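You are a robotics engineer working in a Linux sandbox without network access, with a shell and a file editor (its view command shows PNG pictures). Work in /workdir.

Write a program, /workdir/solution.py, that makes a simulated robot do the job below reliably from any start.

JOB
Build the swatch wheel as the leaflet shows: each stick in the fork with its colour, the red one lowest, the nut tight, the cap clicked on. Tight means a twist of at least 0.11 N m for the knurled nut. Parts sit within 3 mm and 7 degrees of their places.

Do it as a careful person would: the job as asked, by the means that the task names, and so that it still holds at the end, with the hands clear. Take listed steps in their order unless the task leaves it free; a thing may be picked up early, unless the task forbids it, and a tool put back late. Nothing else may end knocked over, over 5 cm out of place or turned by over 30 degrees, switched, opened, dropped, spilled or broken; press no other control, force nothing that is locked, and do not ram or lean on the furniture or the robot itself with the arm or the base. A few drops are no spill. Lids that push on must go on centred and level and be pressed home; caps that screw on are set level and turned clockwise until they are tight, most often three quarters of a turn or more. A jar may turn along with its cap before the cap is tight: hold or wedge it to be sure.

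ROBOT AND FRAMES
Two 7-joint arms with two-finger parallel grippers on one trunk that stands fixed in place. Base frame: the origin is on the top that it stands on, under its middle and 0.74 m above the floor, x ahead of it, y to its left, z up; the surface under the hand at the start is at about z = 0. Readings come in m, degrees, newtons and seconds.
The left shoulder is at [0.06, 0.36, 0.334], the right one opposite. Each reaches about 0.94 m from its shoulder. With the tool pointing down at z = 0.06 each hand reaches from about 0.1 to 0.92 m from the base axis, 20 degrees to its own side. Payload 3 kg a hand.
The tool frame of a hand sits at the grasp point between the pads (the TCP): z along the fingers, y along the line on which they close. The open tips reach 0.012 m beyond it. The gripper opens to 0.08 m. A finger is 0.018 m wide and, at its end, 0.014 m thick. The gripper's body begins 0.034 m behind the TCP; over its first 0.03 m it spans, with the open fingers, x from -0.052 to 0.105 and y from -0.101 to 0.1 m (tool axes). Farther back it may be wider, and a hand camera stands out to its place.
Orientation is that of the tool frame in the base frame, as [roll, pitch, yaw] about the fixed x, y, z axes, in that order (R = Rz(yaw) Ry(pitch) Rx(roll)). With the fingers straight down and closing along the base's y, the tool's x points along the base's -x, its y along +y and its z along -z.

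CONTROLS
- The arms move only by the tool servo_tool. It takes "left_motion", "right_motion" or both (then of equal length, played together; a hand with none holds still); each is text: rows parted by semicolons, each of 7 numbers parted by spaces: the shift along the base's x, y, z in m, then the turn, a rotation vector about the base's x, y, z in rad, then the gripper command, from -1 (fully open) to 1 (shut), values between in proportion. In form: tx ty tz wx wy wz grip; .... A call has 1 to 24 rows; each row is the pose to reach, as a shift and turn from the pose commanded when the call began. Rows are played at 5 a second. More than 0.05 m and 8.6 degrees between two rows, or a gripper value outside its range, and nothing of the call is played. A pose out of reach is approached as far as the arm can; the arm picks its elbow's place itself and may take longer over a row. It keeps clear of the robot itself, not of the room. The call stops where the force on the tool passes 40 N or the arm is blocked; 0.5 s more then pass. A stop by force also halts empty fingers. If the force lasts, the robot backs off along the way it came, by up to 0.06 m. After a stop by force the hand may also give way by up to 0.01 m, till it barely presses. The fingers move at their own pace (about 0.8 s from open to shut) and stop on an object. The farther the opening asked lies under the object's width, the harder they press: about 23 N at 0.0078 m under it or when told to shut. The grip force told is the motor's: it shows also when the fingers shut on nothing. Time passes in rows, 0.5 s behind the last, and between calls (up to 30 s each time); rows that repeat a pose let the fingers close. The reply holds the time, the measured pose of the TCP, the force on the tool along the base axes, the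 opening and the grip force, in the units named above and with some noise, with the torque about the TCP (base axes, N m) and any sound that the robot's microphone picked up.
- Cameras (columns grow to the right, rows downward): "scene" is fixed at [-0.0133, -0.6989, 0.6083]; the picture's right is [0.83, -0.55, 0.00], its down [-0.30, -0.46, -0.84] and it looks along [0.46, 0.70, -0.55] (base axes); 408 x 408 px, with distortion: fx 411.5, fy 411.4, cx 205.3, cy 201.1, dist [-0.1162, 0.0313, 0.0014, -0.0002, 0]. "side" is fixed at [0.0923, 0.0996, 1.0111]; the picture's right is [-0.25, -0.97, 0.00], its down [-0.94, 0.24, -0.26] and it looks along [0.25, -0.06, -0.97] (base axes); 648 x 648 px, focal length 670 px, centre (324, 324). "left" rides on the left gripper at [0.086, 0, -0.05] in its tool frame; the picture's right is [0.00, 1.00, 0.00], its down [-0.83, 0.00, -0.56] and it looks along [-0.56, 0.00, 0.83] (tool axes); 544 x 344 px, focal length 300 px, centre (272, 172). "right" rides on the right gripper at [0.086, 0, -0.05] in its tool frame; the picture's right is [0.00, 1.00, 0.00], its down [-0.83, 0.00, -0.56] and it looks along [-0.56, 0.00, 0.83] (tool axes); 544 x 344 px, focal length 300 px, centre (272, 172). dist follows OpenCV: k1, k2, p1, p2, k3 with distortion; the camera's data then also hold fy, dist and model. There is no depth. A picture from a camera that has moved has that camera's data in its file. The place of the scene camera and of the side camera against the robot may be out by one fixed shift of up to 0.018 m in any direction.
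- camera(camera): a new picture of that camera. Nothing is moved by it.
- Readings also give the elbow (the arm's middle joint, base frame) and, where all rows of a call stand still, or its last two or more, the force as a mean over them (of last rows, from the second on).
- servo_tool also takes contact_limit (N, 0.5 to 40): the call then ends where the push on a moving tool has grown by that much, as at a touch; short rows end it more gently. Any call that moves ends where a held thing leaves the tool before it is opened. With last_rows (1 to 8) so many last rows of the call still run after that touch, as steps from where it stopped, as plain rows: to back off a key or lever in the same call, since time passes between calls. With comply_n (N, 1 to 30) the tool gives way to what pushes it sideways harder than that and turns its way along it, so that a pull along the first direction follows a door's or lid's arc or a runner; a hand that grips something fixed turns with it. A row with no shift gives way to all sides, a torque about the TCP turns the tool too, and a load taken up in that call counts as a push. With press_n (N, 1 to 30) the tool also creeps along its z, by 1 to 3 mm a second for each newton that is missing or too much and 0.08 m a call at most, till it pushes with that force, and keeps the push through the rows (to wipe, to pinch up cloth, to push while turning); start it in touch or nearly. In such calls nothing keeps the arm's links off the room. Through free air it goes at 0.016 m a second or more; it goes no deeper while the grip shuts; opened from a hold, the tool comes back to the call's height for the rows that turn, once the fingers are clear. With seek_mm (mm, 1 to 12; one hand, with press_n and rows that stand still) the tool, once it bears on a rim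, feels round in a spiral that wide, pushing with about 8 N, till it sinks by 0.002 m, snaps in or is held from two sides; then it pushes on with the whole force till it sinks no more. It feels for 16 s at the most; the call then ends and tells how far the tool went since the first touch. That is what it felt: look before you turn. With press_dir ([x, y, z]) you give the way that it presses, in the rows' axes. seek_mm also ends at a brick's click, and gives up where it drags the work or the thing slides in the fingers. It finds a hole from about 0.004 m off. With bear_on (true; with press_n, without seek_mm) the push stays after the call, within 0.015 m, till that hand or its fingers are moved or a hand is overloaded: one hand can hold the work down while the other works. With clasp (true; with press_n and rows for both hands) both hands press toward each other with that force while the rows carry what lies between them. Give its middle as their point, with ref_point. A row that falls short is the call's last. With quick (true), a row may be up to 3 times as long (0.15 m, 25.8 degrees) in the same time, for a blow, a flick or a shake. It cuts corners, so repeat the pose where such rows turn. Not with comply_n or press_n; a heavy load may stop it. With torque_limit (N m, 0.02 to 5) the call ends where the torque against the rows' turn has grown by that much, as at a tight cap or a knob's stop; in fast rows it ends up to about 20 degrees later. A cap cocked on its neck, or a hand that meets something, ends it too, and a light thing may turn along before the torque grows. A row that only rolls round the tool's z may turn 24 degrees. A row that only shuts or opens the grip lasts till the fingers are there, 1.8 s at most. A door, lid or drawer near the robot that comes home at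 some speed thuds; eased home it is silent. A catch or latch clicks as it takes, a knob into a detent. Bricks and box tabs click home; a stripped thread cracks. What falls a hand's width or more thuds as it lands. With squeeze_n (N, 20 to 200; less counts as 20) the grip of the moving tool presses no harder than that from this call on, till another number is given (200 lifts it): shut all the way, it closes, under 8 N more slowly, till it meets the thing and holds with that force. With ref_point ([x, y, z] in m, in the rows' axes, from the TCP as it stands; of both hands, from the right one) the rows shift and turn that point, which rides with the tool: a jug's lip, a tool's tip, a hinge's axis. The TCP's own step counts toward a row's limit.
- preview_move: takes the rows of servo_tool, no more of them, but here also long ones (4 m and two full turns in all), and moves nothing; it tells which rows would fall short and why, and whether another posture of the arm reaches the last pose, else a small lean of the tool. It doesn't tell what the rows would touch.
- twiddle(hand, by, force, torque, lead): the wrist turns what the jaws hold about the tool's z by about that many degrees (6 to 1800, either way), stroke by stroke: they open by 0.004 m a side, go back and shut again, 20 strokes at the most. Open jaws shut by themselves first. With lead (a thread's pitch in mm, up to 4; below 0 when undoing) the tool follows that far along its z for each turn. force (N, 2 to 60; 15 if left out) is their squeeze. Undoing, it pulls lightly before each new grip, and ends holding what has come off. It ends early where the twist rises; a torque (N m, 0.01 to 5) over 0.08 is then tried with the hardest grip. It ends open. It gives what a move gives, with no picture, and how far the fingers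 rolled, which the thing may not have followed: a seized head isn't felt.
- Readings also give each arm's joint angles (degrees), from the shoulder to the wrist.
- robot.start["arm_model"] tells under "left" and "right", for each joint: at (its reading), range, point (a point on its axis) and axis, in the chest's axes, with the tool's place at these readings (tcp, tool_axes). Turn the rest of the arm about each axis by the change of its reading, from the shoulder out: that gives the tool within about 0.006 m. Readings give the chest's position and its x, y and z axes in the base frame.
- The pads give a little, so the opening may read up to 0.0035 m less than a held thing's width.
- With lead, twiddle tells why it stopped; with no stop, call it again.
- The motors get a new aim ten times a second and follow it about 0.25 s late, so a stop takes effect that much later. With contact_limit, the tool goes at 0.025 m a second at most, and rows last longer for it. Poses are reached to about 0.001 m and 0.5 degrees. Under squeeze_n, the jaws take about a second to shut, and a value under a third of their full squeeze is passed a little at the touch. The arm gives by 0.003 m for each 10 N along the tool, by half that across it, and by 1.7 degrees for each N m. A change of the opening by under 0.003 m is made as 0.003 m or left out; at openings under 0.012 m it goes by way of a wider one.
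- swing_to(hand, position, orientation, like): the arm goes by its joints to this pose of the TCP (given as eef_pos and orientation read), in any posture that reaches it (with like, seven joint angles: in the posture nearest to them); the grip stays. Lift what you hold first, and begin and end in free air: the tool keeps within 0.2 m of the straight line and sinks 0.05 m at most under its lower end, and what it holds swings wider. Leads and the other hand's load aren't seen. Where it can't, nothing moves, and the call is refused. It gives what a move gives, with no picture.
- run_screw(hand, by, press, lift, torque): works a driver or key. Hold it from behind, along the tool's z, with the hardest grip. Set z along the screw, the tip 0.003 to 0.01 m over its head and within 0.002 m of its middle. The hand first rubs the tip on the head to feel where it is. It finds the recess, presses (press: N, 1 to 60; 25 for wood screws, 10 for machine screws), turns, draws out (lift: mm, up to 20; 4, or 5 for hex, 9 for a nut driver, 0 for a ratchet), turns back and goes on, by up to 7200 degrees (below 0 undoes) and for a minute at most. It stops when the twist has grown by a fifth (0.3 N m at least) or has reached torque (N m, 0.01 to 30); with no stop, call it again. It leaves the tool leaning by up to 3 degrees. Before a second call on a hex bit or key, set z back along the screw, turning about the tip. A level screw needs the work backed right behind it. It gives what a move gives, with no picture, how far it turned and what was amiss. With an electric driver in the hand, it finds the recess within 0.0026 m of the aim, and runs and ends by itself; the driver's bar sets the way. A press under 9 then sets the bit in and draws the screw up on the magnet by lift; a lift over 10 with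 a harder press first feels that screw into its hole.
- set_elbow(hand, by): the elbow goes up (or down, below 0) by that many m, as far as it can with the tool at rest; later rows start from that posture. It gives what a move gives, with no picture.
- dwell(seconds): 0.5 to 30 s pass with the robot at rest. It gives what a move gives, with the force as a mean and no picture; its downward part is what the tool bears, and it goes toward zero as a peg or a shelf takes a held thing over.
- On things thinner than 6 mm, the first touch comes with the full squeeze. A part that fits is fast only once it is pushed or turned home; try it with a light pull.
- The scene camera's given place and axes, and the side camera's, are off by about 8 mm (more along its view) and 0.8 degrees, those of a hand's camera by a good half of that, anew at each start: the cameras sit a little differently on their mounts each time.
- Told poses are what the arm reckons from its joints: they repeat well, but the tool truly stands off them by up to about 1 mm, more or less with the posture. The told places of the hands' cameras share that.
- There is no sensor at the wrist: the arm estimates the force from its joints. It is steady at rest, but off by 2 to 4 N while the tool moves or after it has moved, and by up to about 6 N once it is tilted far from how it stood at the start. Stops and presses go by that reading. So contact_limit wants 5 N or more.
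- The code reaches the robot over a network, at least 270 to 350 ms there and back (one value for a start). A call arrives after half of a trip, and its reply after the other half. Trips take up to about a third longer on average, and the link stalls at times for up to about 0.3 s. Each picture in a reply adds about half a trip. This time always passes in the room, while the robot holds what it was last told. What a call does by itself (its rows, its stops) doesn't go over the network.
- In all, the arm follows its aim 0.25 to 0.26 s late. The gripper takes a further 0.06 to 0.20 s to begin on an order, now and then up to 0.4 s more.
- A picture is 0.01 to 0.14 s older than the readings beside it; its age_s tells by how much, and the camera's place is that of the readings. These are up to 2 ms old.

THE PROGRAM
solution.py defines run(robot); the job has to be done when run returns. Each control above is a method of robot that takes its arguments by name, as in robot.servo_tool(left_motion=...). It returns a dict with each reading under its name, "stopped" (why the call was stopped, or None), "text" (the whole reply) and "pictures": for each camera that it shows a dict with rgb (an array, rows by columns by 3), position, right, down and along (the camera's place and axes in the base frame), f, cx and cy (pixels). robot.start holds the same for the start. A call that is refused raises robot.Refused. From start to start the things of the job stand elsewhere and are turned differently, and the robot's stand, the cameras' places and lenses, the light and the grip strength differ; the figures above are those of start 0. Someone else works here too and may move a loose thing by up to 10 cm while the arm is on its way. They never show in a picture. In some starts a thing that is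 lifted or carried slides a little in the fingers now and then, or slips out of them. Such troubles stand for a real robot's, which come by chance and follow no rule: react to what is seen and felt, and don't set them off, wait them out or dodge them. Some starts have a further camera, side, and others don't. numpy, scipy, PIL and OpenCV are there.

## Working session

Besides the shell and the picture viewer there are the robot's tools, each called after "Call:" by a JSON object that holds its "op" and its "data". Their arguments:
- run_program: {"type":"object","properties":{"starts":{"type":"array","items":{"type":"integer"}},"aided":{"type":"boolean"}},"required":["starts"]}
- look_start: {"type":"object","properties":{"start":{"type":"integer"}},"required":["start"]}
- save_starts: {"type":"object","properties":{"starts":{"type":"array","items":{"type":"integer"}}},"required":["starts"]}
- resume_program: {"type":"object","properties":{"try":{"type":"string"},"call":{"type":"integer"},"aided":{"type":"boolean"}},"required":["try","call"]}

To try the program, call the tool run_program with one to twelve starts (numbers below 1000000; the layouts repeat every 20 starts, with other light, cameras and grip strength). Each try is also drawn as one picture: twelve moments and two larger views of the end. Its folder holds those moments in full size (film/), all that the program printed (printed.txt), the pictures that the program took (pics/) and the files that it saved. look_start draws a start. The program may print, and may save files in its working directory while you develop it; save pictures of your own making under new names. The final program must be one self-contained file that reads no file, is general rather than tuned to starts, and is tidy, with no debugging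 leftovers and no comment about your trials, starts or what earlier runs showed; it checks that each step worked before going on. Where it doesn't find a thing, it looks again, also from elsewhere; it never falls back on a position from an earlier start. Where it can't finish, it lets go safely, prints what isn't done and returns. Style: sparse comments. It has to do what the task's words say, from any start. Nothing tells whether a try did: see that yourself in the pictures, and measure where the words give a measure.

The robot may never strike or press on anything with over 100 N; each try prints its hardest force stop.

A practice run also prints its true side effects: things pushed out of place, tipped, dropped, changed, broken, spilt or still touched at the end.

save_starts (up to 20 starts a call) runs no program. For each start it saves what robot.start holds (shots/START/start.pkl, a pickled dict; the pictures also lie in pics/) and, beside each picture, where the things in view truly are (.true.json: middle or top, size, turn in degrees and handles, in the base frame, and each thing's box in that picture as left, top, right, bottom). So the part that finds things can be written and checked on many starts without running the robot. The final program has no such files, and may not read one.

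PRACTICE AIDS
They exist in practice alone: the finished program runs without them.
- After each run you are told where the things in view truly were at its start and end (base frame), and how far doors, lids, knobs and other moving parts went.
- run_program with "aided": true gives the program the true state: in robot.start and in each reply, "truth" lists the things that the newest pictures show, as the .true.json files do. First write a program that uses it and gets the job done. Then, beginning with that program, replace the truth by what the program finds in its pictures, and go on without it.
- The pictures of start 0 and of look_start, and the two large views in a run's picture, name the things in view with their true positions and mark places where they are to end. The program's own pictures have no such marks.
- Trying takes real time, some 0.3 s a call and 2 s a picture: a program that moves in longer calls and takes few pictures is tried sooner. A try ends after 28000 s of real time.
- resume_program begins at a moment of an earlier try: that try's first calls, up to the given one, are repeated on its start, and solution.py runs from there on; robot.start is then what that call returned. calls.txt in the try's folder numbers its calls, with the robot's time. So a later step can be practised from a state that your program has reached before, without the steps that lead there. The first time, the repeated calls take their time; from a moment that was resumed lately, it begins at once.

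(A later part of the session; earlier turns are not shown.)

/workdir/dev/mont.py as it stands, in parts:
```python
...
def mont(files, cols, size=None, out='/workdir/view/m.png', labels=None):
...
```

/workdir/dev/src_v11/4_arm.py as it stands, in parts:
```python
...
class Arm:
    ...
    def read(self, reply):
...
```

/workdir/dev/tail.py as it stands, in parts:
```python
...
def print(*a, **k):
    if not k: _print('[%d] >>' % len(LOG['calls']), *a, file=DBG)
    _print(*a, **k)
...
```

```bash
cd /workdir; cat dev/off.py dev/endcheck.py dev/build.sh dev/mk.sh dev/x6.py dev/x12.py dev/ed.py dev/mont.py; cat src/../dev/tail*.py 2>/dev/null | head -120; ls dev
```

```text
import sys,glob,pickle,time,types; sys.path.insert(0,'/workdir/dev')
import numpy as np, cv2
dbg=dbg_view=lambda *a,**k:None
for f in sorted(glob.glob('/workdir/src/[1-8]*.py')): exec(compile(open(f).read(),f,'exec'))
from data import survey,truth,start
from mont import mont
np.set_printoptions(precision=2,suppress=True,linewidth=170)
def told_pose(r,side):
    T=shift(*r[side+'_eef_pos']); T[:3,:3]=Rotation.from_euler('xyz',r[side+'_orientation'],degrees=True).as_matrix(); return T
def told_cam(p):
    T=shift(*p['position']); T[:3,:3]=Rotation.from_matrix(np.c_[p['right'],p['down'],p['along']]).as_matrix(); return T
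def old_views(log):
    arms={}; out=[]
    for l in log:
        side=l['side']; pic=l['pic'] if 'pic' in l else l['pictures'][side]; T=told_pose(l['arm'],side)
        if side not in arms:
            m=np.median(pic['rgb'].reshape(-1,3),0)/TABLE_TINT
            arms[side]=types.SimpleNamespace(mount=inv(T)@told_cam(pic),gains=(m.mean()/m).astype('float32'),finger_margin=50,side=side)
        a=arms[side]; a.pose=T; a.width=l['arm'][side+'_gripper_width']; out.append(View(pic,a))
    return out
def draw(view,items,k=1,crop=None,rot=True):
    im=cv2.resize((255*(np.clip(view.image(),0,255)/255)**.8).astype('uint8')[:,:,::-1],None,fx=k,fy=k,interpolation=cv2.INTER_CUBIC)
    for P,col in items:
        for u,v in (view.project(P)+.5)*k-.5:
            if 0<=u<im.shape[1]-1 and 0<=v<im.shape[0]-1: im[int(round(v)),int(round(u))]=col
    if crop is not None:
        u,v=((view.project(np.array(crop[0]))+.5)*k).astype(int); im=cv2.getRectSubPix(im,crop[1],(float(u),float(v)))
    return cv2.rotate(im,cv2.ROTATE_180) if rot else im
def run_dir(n): return sorted(glob.glob('/workdir/runs/%s*'%n))[-1]
def load(n):
    L=pickle.load(open(run_dir(n)+'/log.pkl','rb')); V=[]
    last={v['side']:v for v in L['views']}
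    for v in L['views']:
        a=types.SimpleNamespace(side=v['side'],pose=v['tool'],width=v['width'],mount=last[v['side']]['mount'],gains=last[v['side']]['gains'],finger_margin=6)
        w=View(L['calls'][v['call']][2]['pictures'][v['side']],a); w.tag=v['tag']; w.call=v['call']; V.append(w)
    return L,V
def pts(T,o): return apply(T,o[:,:3])
def show(V,idx,cols=3,k=1,out='/workdir/view/a.png'):
    mont([draw(V[i],[]) for i in idx],cols,None if cols<=3 else (1632//cols,1032//cols),out,['%d %s'%(i,V[i].tag) for i in idx])
def recal(L,V,B=None,upto=None,verbose=False):
    B=L['base'] if B is None else B
    for side in ('left','right'):
        W=[v for v in V if v.arm.side==side]; seen=[]
        for v in W:
            if upto is not None and v.call>upto: continue
            b,sh=fit_base(v,B,loose=True)
            if sh>.75 and v.colours(pts(b,base_outline(v,b,())))[1].mean()>.55: seen.append((v.tool,inv(v.camera)@b))
        told=W[0].arm.mount
        def misses(x):
            rows=[x[:3]/.01,x[3:6]/.015,x[8:9]/.0002]
            for tool,base in seen:
                e=inv(placed(x[6:9],x[9]))@tool@nudged(told,x)@base; far=length(base[:3,3])**2
                rows+=[e[:3,3]/(.0003+far*np.array([.003,.003,.008])),rotvec(e)/(.015,.015,.003)]
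            return np.concatenate(rows)
        f=least_squares(misses,np.r_[np.zeros(6),B[:3,3],yaw_of(B)],loss='soft_l1',x_scale=[.001]*9+[.1])
        if verbose: print(side,len(seen),f.x[:9]*1e3,'cost %.1f'%f.cost)
        for v in W: v.arm.mount=nudged(told,f.x)
    return placed((*f.x[6:8],0),f.x[9])
def zoom(v,c,outl,size=270,span=.04):
    k=size/(span*300/length(v.eye-c)); im=draw(v,[],k,(c,(size,size)),rot=False)
    for P,col in outl:
        for u in (v.project(P)-v.project(c))*k+(size-1)/2: cv2.circle(im,tuple(int(round(a)) for a in u),1,col,-1)
    return cv2.rotate(im,cv2.ROTATE_180)
def zpart(v,kind,T,**k): return zoom(v,middle_of(kind,T),[(pts(T,part_outline(kind,v.eye_in(T))),(0,0,255))],**k)
def states(n):
    L,V=load(n); S=pickle.load(open(run_dir(n)+'/states.pkl','rb'))
    for v,s in zip(V,S): v.s=types.SimpleNamespace(**s); v.run=n; v.arm.holds,v.arm.held=s['holds'],s['held']
    return L,V
RUNS=['036_start101','036_start102','036_start105','036_start115']+['038_start%d'%s for s in (103,106,107,108,109,110,111)]
def dataset(f='/workdir/dev/held.pkl'):
    out=[]
    for d in pickle.load(open(f,'rb')):
        v=object.__new__(View); v.__dict__.update(d); out.append(v)
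    return out
def job_at(run,label,L=None):
    import io
    L=L or pickle.load(open(run_dir(run)+'/log.pkl','rb')); rb=types.SimpleNamespace(start=L['start'],Refused=KeyError)
    class U(pickle.Unpickler):
        def persistent_load(s,p): return rb if p=='robot' else globals()[p]
    job=U(io.BytesIO(L['snaps'][label][2])).load(); fresh=Job(rb)
    for a,b in list(zip(fresh.room.arms,job.room.arms))+[(getattr(fresh,n),getattr(job,n)) for n in ('room','lookout','planner')]+[(fresh,job)]:
        for k,v in a.__dict__.items(): b.__dict__.setdefault(k,v)
    return job
def desc(p): return p and '%s%d%s@%.0f(%.1f)'%(p.arm.side[0],p.grasp.lean,'s'*p.grasp.shallow,p.grasp.pose[0,3]*1e3,p.cost)
Grasp.__new__.__defaults__=(None,)
from off import *
import json,os
tiles=[];labels=[]
for d in sorted(sum((glob.glob('/workdir/runs/%s_*'%a) for a in sys.argv[1:]),[])):
    files=sorted(f for f in glob.glob(d+'/pics/*.png') if 'left' in f or 'right' in f)
    hs=[]
    for f in files[-2:]:
        p=json.load(open(f[:-4]+'.json')); p['rgb']=cv2.imread(f)[:,:,::-1]
        cam=told_cam(p); mount=shift(.086,0,-.05); mount[:3,:3]=np.c_[(0,1,0),(-.829,0,-.559),(-.559,0,.829)]
        a=types.SimpleNamespace(mount=mount,pose=cam@inv(mount),width=.03,gains=np.ones(3,'float32'),finger_margin=12)
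        v=View(p,a); hub=a.pose[:3,3]*(1,1,0); seats=[seat(k) for k in range(13)]
        b,s=max((fit_base(v,placed(hub+(dx,dy,0),180),seats,True) for dx in(-.004,0,.004) for dy in(-.004,0,.004)),key=lambda r:r[1])
        h,sh=part_on_pin(v,'cap',b); hs.append('%.1f(%.2f,%.2f)'%(h*1e3,sh,s))
        tiles.append(zoom(v,apply(b,(0,0,.072)),[],size=260,span=.065)); labels.append(d[-3:]+(' before' if len(hs)==1 else ' after'))
    calls=open(d+'/calls.txt').read()
    print(d[-3:],'cap underside mm before/after',hs,'twiddles',calls.count('twiddle'))
mont(tiles,6,None,'/workdir/view/a.png',labels)
#!/bin/bash
# build.sh [final | RUN SNAPNAME]   (prints the try and call for resume_program)
cd /workdir
if [ "$1" = final ]; then cat src/[1-8]*.py | grep -vE '^\s*(dbg(_view)?|snap)\(' > solution.py
else cat src/[1-8]*.py $EXTRA > solution.py
  if [ -n "$1" ]; then D=$(ls -d /workdir/runs/$1* | head -1); echo "REPLAY = ('$D/log.pkl', '$2')" >> solution.py
    python3 -c "
import pickle,re
L=pickle.load(open('$D/log.pkl','rb')); n=L['snaps']['$2'][0]
print('$D'.split('/')[-1],'call',n,'refused before:',sum(isinstance(c[2],str) for c in L['calls'][:n]),'of',len(L['calls']),'calls.txt lines',len(open('$D/calls.txt').readlines()))"
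  else echo "REPLAY = None" >> solution.py; fi
  cat dev/tail.py >> solution.py
fi
python3 -m py_compile solution.py && wc -l solution.py
#!/bin/bash
# mk.sh RUN LABEL POST : resume build with POST appended after the tail
cd /workdir; dev/build.sh "$1" "$2"; [ -n "$3" ] && cat $3 >> solution.py; python3 -m py_compile solution.py

_carry, FAULT = Job.carry, {}
def carry(self, arm, T, joints=None):
    rng = FAULT.setdefault('rng', np.random.default_rng(int(self.robot.start['pictures']['left']['rgb'].astype(int).sum())))
    if joints is not None and FAULT.get('n', 0) < 3 and rng.random() < (0.1 if arm.holds in COLOURS else 0.25):
        FAULT['n'] = FAULT.get('n', 0) + 1
        f = float(np.clip(rng.uniform(-0.2, 1.1), 0, 1))
        q = arm.joints + f * (joints - arm.joints)
        try:
            if f > 0: self.room.go(arm, T if f == 1 else arm.forward(q)[0], q)
        except Trouble: pass
        print('INJECT drop', arm.holds, round(f, 2), (arm.pose[:3, 3] * 1e3).round())
        arm.move(opening=arm.width + 0.005); arm.move(opening=0.0)
    _carry(self, arm, T, joints)
Job.carry = carry

STEPS = 1
_init2 = None
_build = Job.build
def build(self):
    r = self.robot.dwell(seconds=0.5)
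    for a in self.room.arms:
        a.read(r); a.aim = a.pose.copy(); a.opening = 0.08
    self.room.parked.clear()
    _build(self)
Job.build = build
def sub(path, a, b, n=1):
    s=open(path).read(); assert s.count(a)>=1, (path,a); open(path,'w').write(s.replace(a,b) if n==0 else s.replace(a,b,n))
def between(path, a, b, new):
    s=open(path).read(); i=s.index(a); j=s.index(b,i) if b else len(s); open(path,'w').write(s[:i]+new+s[j:])
H,W,T,A,K,P,J=['/workdir/src/%s.py'%n for n in ('1_head','2_view','3_things','4_arm','5_look','6_plan','7_job')]
import sys, cv2, numpy as np
def mont(files, cols, size=None, out='/workdir/view/m.png', labels=None):
    ims=[]
    for i,f in enumerate(files):
        im=cv2.imread(f) if isinstance(f,str) else f
        if size: im=cv2.resize(im,size,interpolation=cv2.INTER_AREA if size[0]<im.shape[1] else cv2.INTER_CUBIC)
        im=im.copy()
        if labels: cv2.putText(im,str(labels[i]),(4,16),0,0.55,(0,255,255),1,cv2.LINE_AA)
        ims.append(im)
    while len(ims)%cols: ims.append(np.zeros_like(ims[0]))
    cv2.imwrite(out,np.vstack([np.hstack(ims[i:i+cols]) for i in range(0,len(ims),cols)]))


import pickle, sys, time, traceback
np.set_printoptions(precision=2, suppress=True, linewidth=200)
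LOG = dict(calls=[], views=[])
import io
DBG = io.StringIO()
_print = print
def print(*a, **k):
    if not k: _print('[%d] >>' % len(LOG['calls']), *a, file=DBG)
    _print(*a, **k)
def dbg(*a):
    print('[%d]' % len(LOG['calls']), *[round(v, 4) if isinstance(v, float) else v for v in a], file=DBG)
def dbg_view(v):
    f = sys._getframe(2)
    LOG['views'].append(dict(call=len(LOG['calls']) - 1, side=v.arm.side, tool=v.tool, width=v.width, mount=v.arm.mount, gains=v.arm.gains, tag='%s:%d' % (f.f_code.co_name, f.f_lineno)))
    dbg('view', len(LOG['views']) - 1, f.f_code.co_name)
class Recorder:
    def __init__(s, robot, start):
        s.robot, s.Refused, s.start = robot, robot.Refused, start
        LOG['start'] = start
    def __getattr__(s, name):
        def call(**kw):
            try: r = getattr(s.robot, name)(**kw)
            except s.Refused as e: r = str(e)
            LOG['calls'].append((name, kw, r))
            if isinstance(r, str): raise s.Refused(r)
            return r
        return call
class _P(pickle.Pickler):
    def persistent_id(s, o):
        if isinstance(o, Recorder): return 'robot'
        if isinstance(o, type) and o.__name__ in ('Job', 'Arm', 'Room', 'View', 'Lookout', 'Planner', 'Grasp', 'Plan'): return o.__name__
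    def reducer_override(s, o):
        if type(o).__name__ in ('Job', 'Arm', 'Room', 'View', 'Lookout', 'Planner'): return object.__new__, (type(o),), o.__dict__
        return NotImplemented
def freeze(job):
    f = io.BytesIO(); _P(f).dump(job); return f.getvalue()
def thaw(data, robot):
    class U(pickle.Unpickler):
        def persistent_load(s, p): return robot if p == 'robot' else globals()[p]
    return U(io.BytesIO(data)).load()
LOG['snaps'] = {}
def snap(job, name):
    LOG['snaps'][name] = (len(LOG['calls']), len(LOG['views']), freeze(job)); dbg('==== STEP', name)
_attempt, _steps, _init = Job.attempt, Job.steps, Job.__init__
def label(step):
    w = step.title.split()
    return {'find': 'survey', 'lay': 'ready ' + w[2], 'fit': w[2], 'tighten': 'tighten', 'click': 'press', 'clear': 'end'}[w[0]]
def attempt(self, step):
    snap(self, label(step)); return _attempt(self, step)
Job.attempt = attempt
_run = run
def run(robot):
    old = pickle.load(open(REPLAY[0], 'rb')) if REPLAY else None
    rec = Recorder(robot, old['start'] if old else robot.start)
    if old:
        n, nv, data = old['snaps'][REPLAY[1]]
        LOG['calls'], LOG['views'] = old['calls'][:n], old['views'][:nv]
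        def init(self, robot):
            _init(self, robot); other = thaw(data, robot)
            for a, b in list(zip(self.room.arms, other.room.arms)) + [(getattr(self, n), getattr(other, n)) for n in ('room', 'lookout', 'planner')]:
                for k, v in a.__dict__.items(): b.__dict__.setdefault(k, v)
            self.__dict__.update(other.__dict__)
        def steps(self):
            S = list(_steps(self)); names = [label(s) for s in S]
            S = S[names.index(REPLAY[1]):]
            return [s for s in S[:globals().get('STEPS', 99)]]
        Job.__init__, Job.steps = init, steps
    try: _run(rec)
    except Exception: print(traceback.format_exc()[-600:])
    finally:
        pickle.dump(LOG, open('log.pkl', 'wb')); open('dbg.txt', 'w').write(DBG.getvalue())
        print('calls', len(LOG['calls']), 'views', len(LOG['views']), 'cpu', round(time.process_time()))
Grasp.__new__.__defaults__=(None,)
ba1.pkl
ba1.py
build.sh
collect.py
data.py
ed.py
endcheck.py
final_v11.py
final_v8.py
final_v9.py
geo.py
held.pkl
lib0.py
lib1.py
lint.py
mk.sh
mont.py
nuts.pkl
off.py
replay.py
showlog.py
src_v1
src_v10
src_v11
src_v2
src_v3
src_v4
src_v5
src_v6
src_v7
src_v8
src_v9
summ.py
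t1.py
t10.py
t11.py
t12.py
t13.py
t14.py
t15.py
t16.py
t17.py
t18.py
t19.py
t2.py
t20.py
t21.py
t22.py
t23.py
t3.py
t30.py
t31.py
t32.py
t33.py
t34.py
t35.py
t36.py
t37.py
t38.py
t39.py
t4.py
t40.py
t41.py
t42.py
t43.py
t44.py
t45.py
t46.py
t47.py
t48.py
t49.py
t5.py
t50.py
t51.py
t52.py
t53.py
t54.py
t55.py
t56.py
t57.py
t58.py
t59.py
t6.py
t60.py
t61.py
t62.py
t7.py
t70.py
t71.py
t72.py
t73.py
t74.py
t75.py
t8.py
t9.py
tail.py
thr.py
votes.pkl
world.pkl
x1.py
x10.py
x11.py
x12.py
x13.py
x14.py
x2.py
x3.py
x4.py
x5.py
x6.py
x7.py
x8.py
x9.py
```

View /workdir/runs/061_start243/film.png

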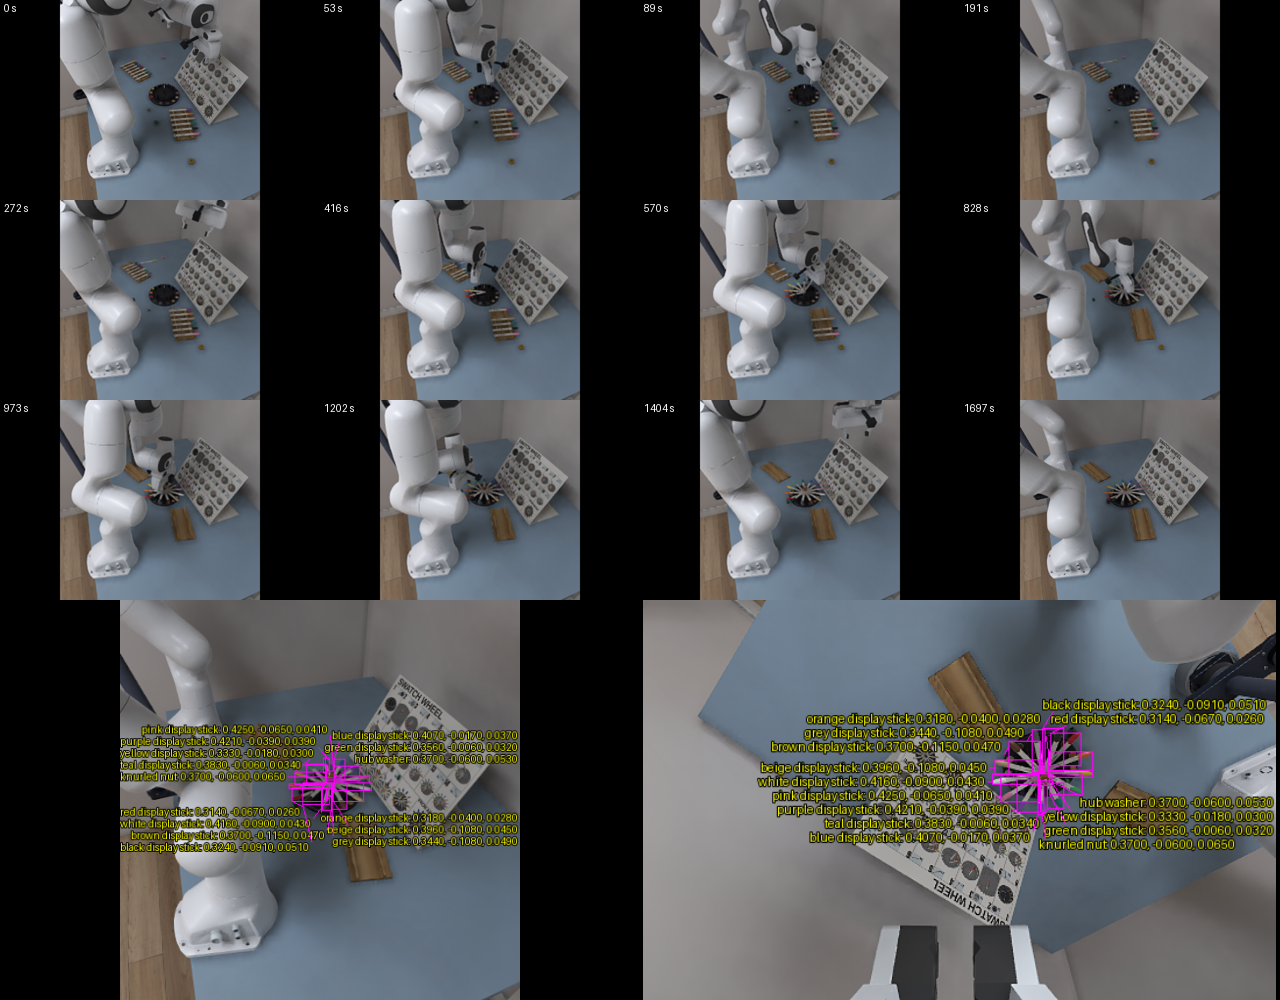

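View /workdir/runs/061_start247/film.png

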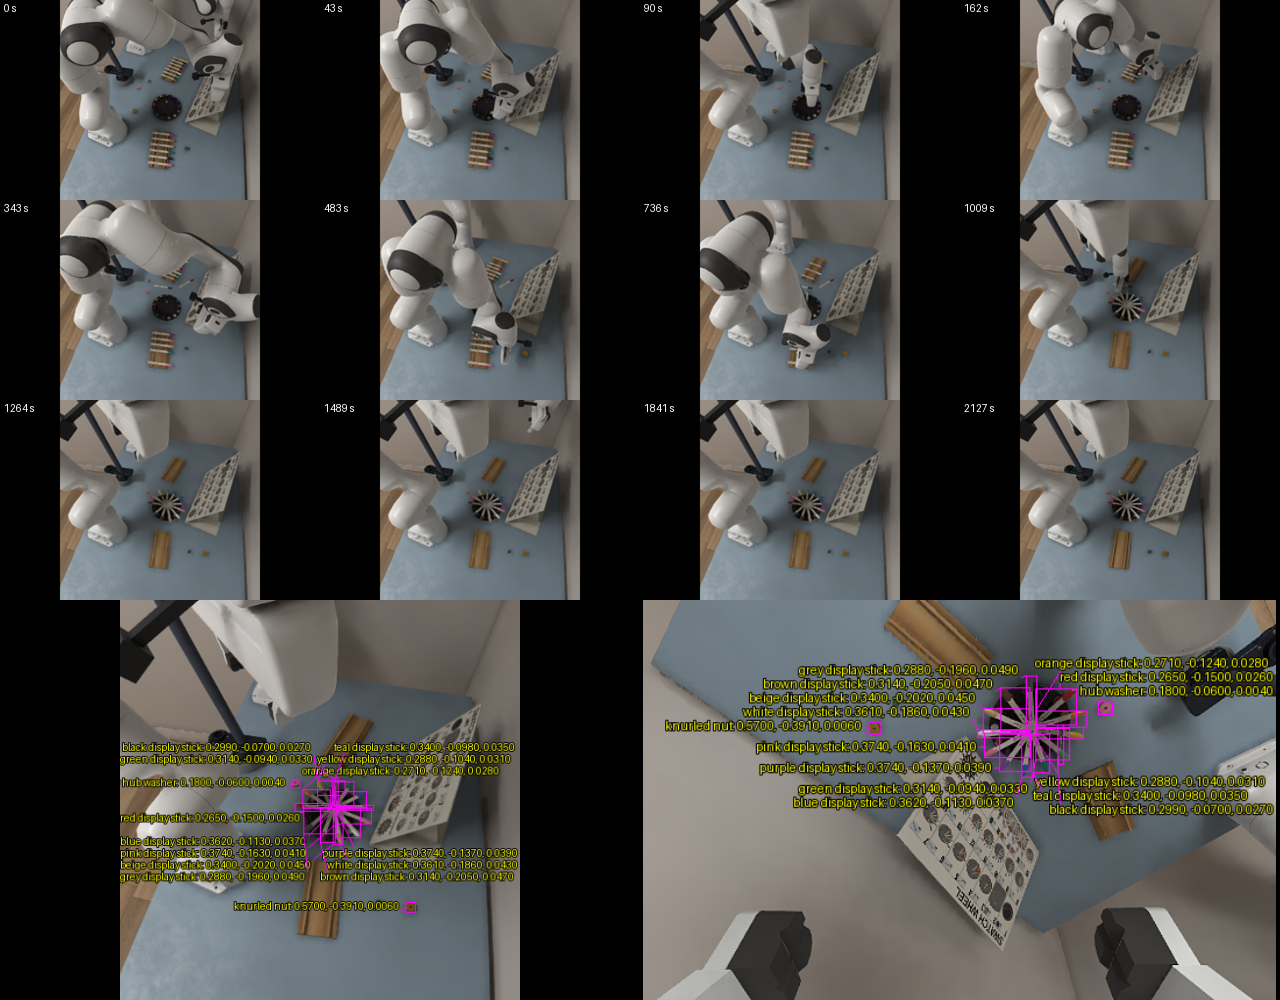

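```bash
cd /workdir; python3 - <<'E'
import re
L=open('runs/061_start243/calls.txt').read().splitlines()
print(len(L))
idx=[i for i,l in enumerate(L) if 'twiddle' in l]
for l in L[idx[-1]+5:]: 
    print(l[:150])
E
```

```text
822
576 1147.2 s servo_tool
577 1147.5 s camera
578 1149.0 s servo_tool
579 1149.3 s camera
580 1152.3 s servo_tool
581 1153.7 s servo_tool
582 1154.8 s servo_tool
583 1156.2 s servo_tool
584 1158.3 s swing_to
585 1159.8 s servo_tool
586 1161.2 s servo_tool
587 1163.8 s swing_to
588 1165.6 s servo_tool
589 1165.8 s camera
590 1171.5 s swing_to
591 1172.7 s servo_tool
592 1173.0 s camera
593 1179.3 s swing_to
594 1180.5 s servo_tool
595 1180.8 s camera
596 1183.5 s swing_to
597 1184.7 s servo_tool
598 1185.0 s camera
599 1189.1 s swing_to
600 1190.3 s servo_tool
601 1190.6 s camera
602 1197.4 s swing_to
603 1198.5 s servo_tool
604 1198.8 s camera
605 1201.5 s swing_to
606 1202.7 s servo_tool
607 1203.0 s camera
608 1207.2 s swing_to
609 1208.4 s servo_tool
610 1208.7 s camera
611 1212.6 s swing_to
612 1213.8 s servo_tool
613 1214.1 s camera
614 1215.6 s servo_tool
615 1218.2 s swing_to
616 1219.4 s servo_tool
617 1219.7 s camera
618 1221.2 s servo_tool
619 1223.6 s swing_to
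620 1225.7 s swing_to
621 1228.0 s swing_to
622 1230.1 s swing_to
623 1231.9 s servo_tool
624 1232.2 s camera
625 1240.6 s servo_tool
626 1242.9 s swing_to
627 1245.2 s swing_to
628 1248.2 s swing_to
629 1251.1 s swing_to
630 1252.9 s servo_tool
631 1253.2 s camera
632 1255.0 s servo_tool
633 1255.3 s camera
634 1257.6 s servo_tool
635 1261.0 s swing_to
636 1262.7 s servo_tool
637 1263.0 s camera
638 1265.8 s swing_to
639 1267.0 s servo_tool
640 1267.2 s camera
641 1271.7 s swing_to
642 1272.9 s servo_tool
643 1273.2 s camera
644 1278.7 s swing_to
645 1279.9 s servo_tool
646 1280.2 s camera
647 1282.8 s swing_to
648 1284.0 s servo_tool
649 1284.3 s camera
650 1288.5 s swing_to
651 1289.7 s servo_tool
652 1290.0 s camera
653 1293.9 s swing_to
654 1295.1 s servo_tool
655 1295.3 s camera
656 1296.9 s servo_tool
657 1299.5 s swing_to
658 1300.7 s servo_tool
659 1301.0 s camera
660 1302.5 s servo_tool
661 1304.9 s swing_to
662 1307.0 s swing_to
663 1309.4 s swing_to
664 1311.5 s swing_to
665 1312.7 s servo_tool
666 1313.0 s camera
667 1321.8 s servo_tool
668 1324.1 s swing_to
669 1326.3 s swing_to
670 1328.8 s swing_to
671 1331.0 s swing_to
672 1332.3 s servo_tool
673 1332.6 s camera
674 1334.4 s servo_tool
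675 1334.7 s camera
676 1337.8 s servo_tool
677 1339.8 s servo_tool
678 1341.4 s servo_tool
679 1342.8 s servo_tool
680 1345.2 s servo_tool
681 1361.9 s swing_to
682 1364.6 s swing_to
683 1367.0 s servo_tool
684 1367.2 s camera
685 1370.7 s swing_to
686 1371.9 s servo_tool
687 1372.2 s camera
688 1377.7 s swing_to
689 1378.8 s servo_tool
690 1379.1 s camera
691 1387.0 s swing_to
692 1388.2 s servo_tool
693 1388.5 s camera
694 1393.8 s swing_to
695 1395.0 s servo_tool
696 1395.3 s camera
697 1398.9 s swing_to
698 1400.1 s servo_tool
699 1400.4 s camera
700 1403.5 s swing_to
701 1406.3 s swing_to
702 1408.9 s swing_to
703 1410.0 s servo_tool
704 1410.3 s camera
705 1414.5 s swing_to
706 1417.0 s swing_to
707 1418.2 s servo_tool
708 1418.5 s camera
709 1423.2 s swing_to
710 1424.4 s servo_tool
711 1424.7 s camera
712 1426.2 s servo_tool
713 1430.6 s swing_to
714 1431.8 s servo_tool
715 1432.1 s camera
716 1433.7 s servo_tool
717 1439.6 s swing_to
718 1440.8 s servo_tool
719 1441.0 s camera
720 1467.4 s servo_tool
721 1469.4 s swing_to
722 1470.5 s servo_tool
723 1470.8 s camera
724 1474.2 s swing_to
725 1475.3 s servo_tool
726 1475.6 s camera
727 1479.5 s swing_to
728 1480.6 s servo_tool
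729 1480.9 s camera
730 1482.5 s servo_tool
731 1486.8 s swing_to
732 1488.0 s servo_tool
733 1488.3 s camera
734 1489.8 s servo_tool
735 1495.7 s swing_to
736 1496.9 s servo_tool
737 1497.2 s camera
738 1514.5 s servo_tool
739 1515.8 s swing_to
740 1518.2 s servo_tool
741 1518.5 s camera
742 1520.0 s servo_tool
743 1521.9 s servo_tool
744 1523.5 s servo_tool
745 1525.0 s servo_tool
746 1526.8 s servo_tool
747 1528.6 s swing_to
748 1530.6 s servo_tool
749 1530.9 s camera
750 1534.4 s swing_to
751 1535.6 s servo_tool
752 1535.9 s camera
753 1539.5 s swing_to
754 1540.7 s servo_tool
755 1541.0 s camera
756 1542.5 s servo_tool
757 1546.8 s swing_to
758 1548.0 s servo_tool
759 1548.3 s camera
760 1549.8 s servo_tool
761 1555.7 s swing_to
762 1556.9 s servo_tool
763 1557.2 s camera
764 1574.0 s servo_tool
765 1576.3 s swing_to
766 1578.5 s swing_to
767 1580.5 s swing_to
768 1582.4 s swing_to
769 1584.8 s servo_tool
770 1585.0 s camera
771 1586.6 s servo_tool
772 1588.4 s servo_tool
773 1590.0 s servo_tool
774 1591.3 s servo_tool
775 1593.1 s servo_tool
776 1594.5 s swing_to
777 1596.3 s servo_tool
778 1596.6 s camera
779 1599.9 s swing_to
780 1601.1 s servo_tool
781 1601.4 s camera
782 1605.8 s swing_to
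783 1607.0 s servo_tool
784 1607.3 s camera
785 1613.7 s swing_to
786 1614.9 s servo_tool
787 1615.2 s camera
788 1620.5 s swing_to
789 1621.7 s servo_tool
790 1622.0 s camera
791 1625.7 s swing_to
792 1626.9 s servo_tool
793 1627.1 s camera
794 1630.2 s swing_to
795 1631.4 s servo_tool
796 1631.7 s camera
797 1635.5 s swing_to
798 1638.0 s swing_to
799 1639.2 s servo_tool
800 1639.5 s camera
801 1643.7 s swing_to
802 1644.9 s servo_tool
803 1645.2 s camera
804 1646.7 s servo_tool
805 1651.0 s swing_to
806 1652.2 s servo_tool
807 1652.5 s camera
808 1654.0 s servo_tool
809 1659.9 s swing_to
810 1661.1 s servo_tool
811 1661.4 s camera
812 1679.9 s servo_tool
813 1681.7 s swing_to
814 1684.3 s servo_tool
815 1684.6 s camera
816 1686.3 s servo_tool
817 1688.3 s servo_tool
818 1689.9 s servo_tool
819 1691.3 s servo_tool
820 1692.7 s servo_tool
821 1694.6 s swing_to
822 1697.3 s swing_to
```

```bash
cd /workdir
cat > dev/pm.py <<'E'
import sys,glob,cv2; sys.path.insert(0,'/workdir/dev')
from mont import mont
d=sorted(glob.glob('/workdir/runs/%s*'%sys.argv[1]))[0]; cols=int(sys.argv[2]); ims=[];lab=[]
for n in sys.argv[3:]:
    f=glob.glob(d+'/pics/%03d_*.png'%int(n))[0]; ims.append(cv2.rotate(cv2.imread(f),cv2.ROTATE_180)); lab.append(f.split('/')[-1][:-4])
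mont(ims,cols,None,'/workdir/view/a.png',lab)
E
ls runs/061_start243/pics | grep png | tail -60 | tr '\n' ' '; python3 dev/pm.py 061_start243 3 577 579 589 611 617 624 631 633 637
```

```text
634_right.png 644_right.png 647_right.png 650_right.png 653_right.png 656_right.png 659_right.png 663_right.png 666_right.png 669_right.png 673_right.png 680_left.png 687_right.png 689_right.png 693_right.png 697_right.png 700_right.png 703_right.png 706_right.png 709_right.png 712_right.png 716_right.png 723_left.png 730_right.png 733_right.png 742_right.png 745_right.png 748_right.png 751_right.png 754_right.png 757_right.png 763_left.png 767_right.png 770_right.png 774_right.png 778_right.png 782_right.png 785_right.png 789_right.png 793_right.png 797_right.png 801_right.png 809_right.png 812_right.png 815_right.png 819_right.png 823_right.png 831_left.png 839_left.png 842_left.png 845_left.png 848_left.png 851_left.png 854_left.png 857_left.png 861_right.png 864_right.png 868_right.png 873_right.png 877_right.png Traceback (most recent call last):
  File "/workdir/dev/pm.py", line 5, in <module>
    f=glob.glob(d+'/pics/%03d_*.png'%int(n))[0]; ims.append(cv2.rotate(cv2.imread(f),cv2.ROTATE_180)); lab.append(f.split('/')[-1][:-4])
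      ~~~~~~~~~~~~~~~~~~~~~~~~~~~~~~~~~~~~~~^^^
IndexError: list index out of range
```

View /workdir/view/a.png

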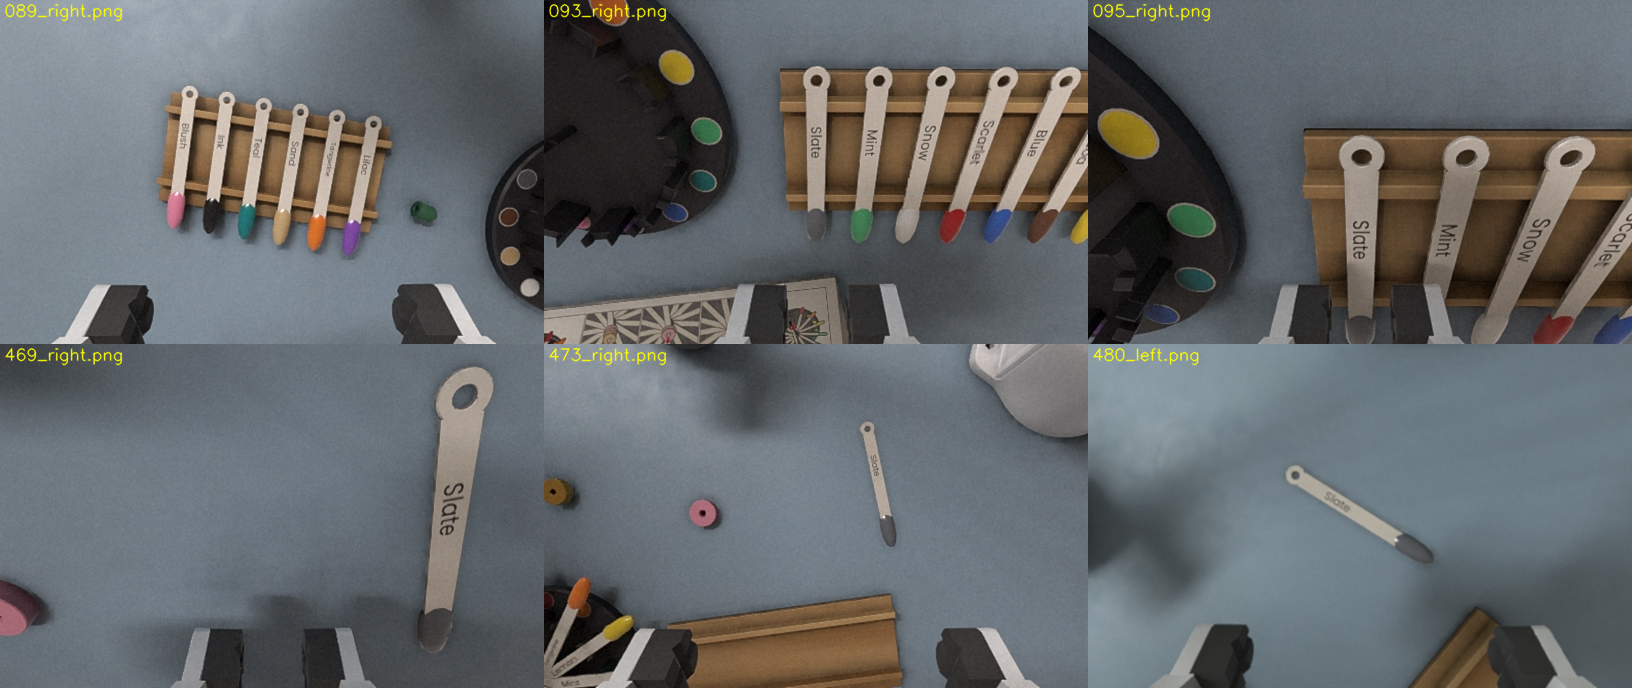

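```bash
cd /workdir; ls runs/061_start243/pics | grep png | tail -72 | head -14| tr '\n' ' '; python3 dev/pm.py 061_start243 3 632 634 644 666 673 680 687 689 693 && echo ok
```

```text
585_right.png 589_right.png 593_right.png 598_right.png 602_right.png 606_right.png 611_right.png 615_right.png 619_right.png 623_right.png 628_right.png 632_right.png 634_right.png 644_right.png ok
```

View /workdir/view/a.png

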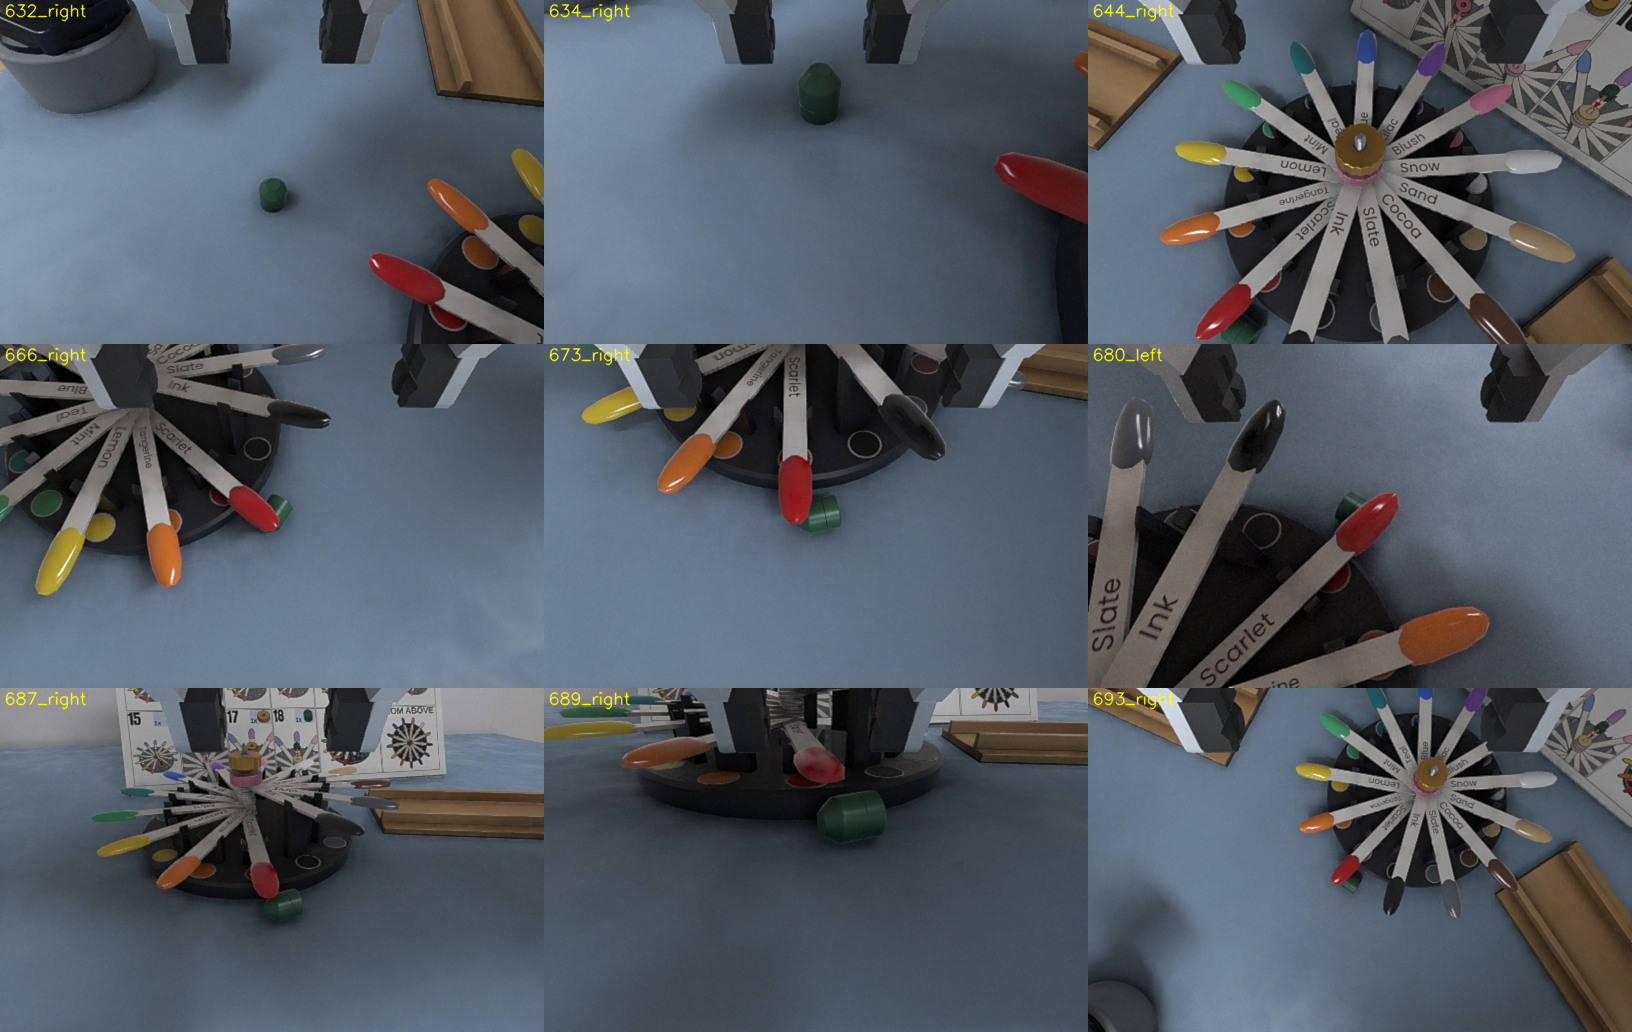

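```bash
cd /workdir; python3 dev/pm.py 061_start243 3 723 730 733 742 774 782 797 831 873 && echo ok
```

```text
ok
```

View /workdir/view/a.png

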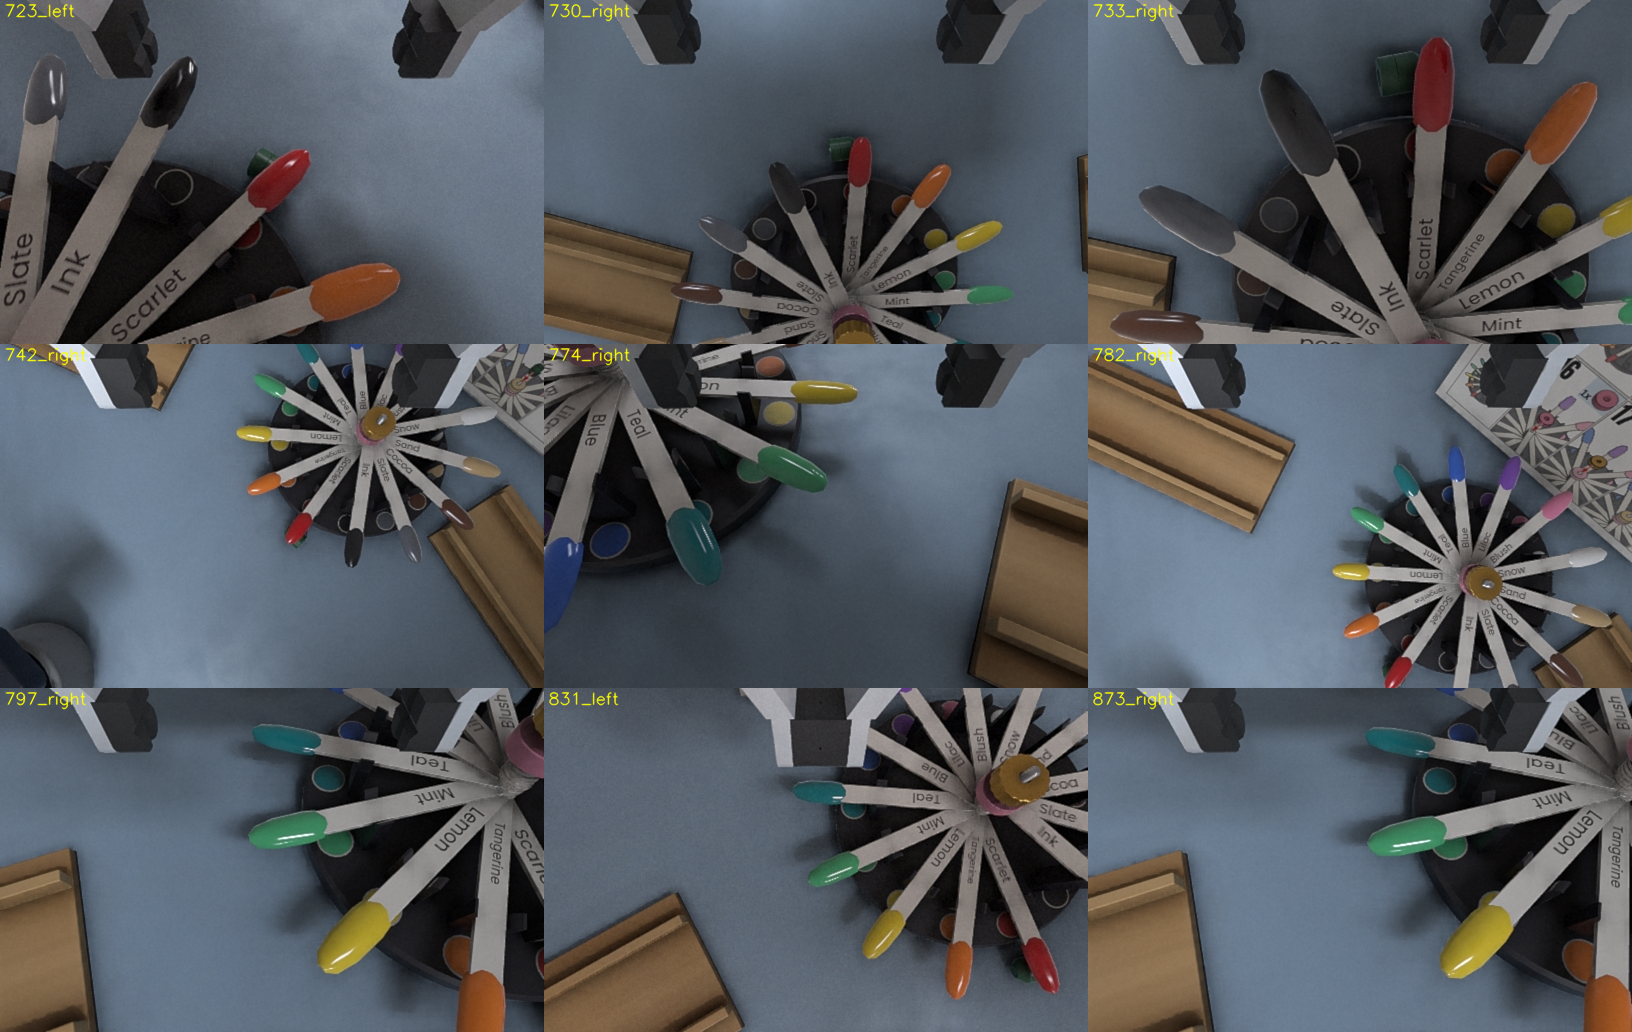

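```bash
cd /workdir; ls runs/061_start247/pics | grep png | tail -95 | head -40| tr '\n' ' '; wc -l runs/061_start247/calls.txt
```

```text
574_left.png 577_left.png 580_left.png 583_left.png 590_right.png 592_right.png 601_right.png 607_left.png 610_left.png 613_left.png 616_left.png 621_left.png 625_right.png 629_left.png 632_left.png 635_left.png 640_right.png 645_left.png 649_right.png 653_left.png 657_right.png 661_left.png 666_right.png 670_left.png 674_right.png 677_right.png 683_left.png 686_left.png 689_left.png 693_left.png 697_left.png 701_right.png 705_left.png 709_right.png 713_left.png 718_right.png 722_left.png 726_right.png 730_left.png 734_right.png 893 runs/061_start247/calls.txt
```

```bash
cd /workdir; python3 dev/pm.py 061_start247 3 580 583 590 592 601 607 610 613 616 && echo ok
```

```text
ok
```

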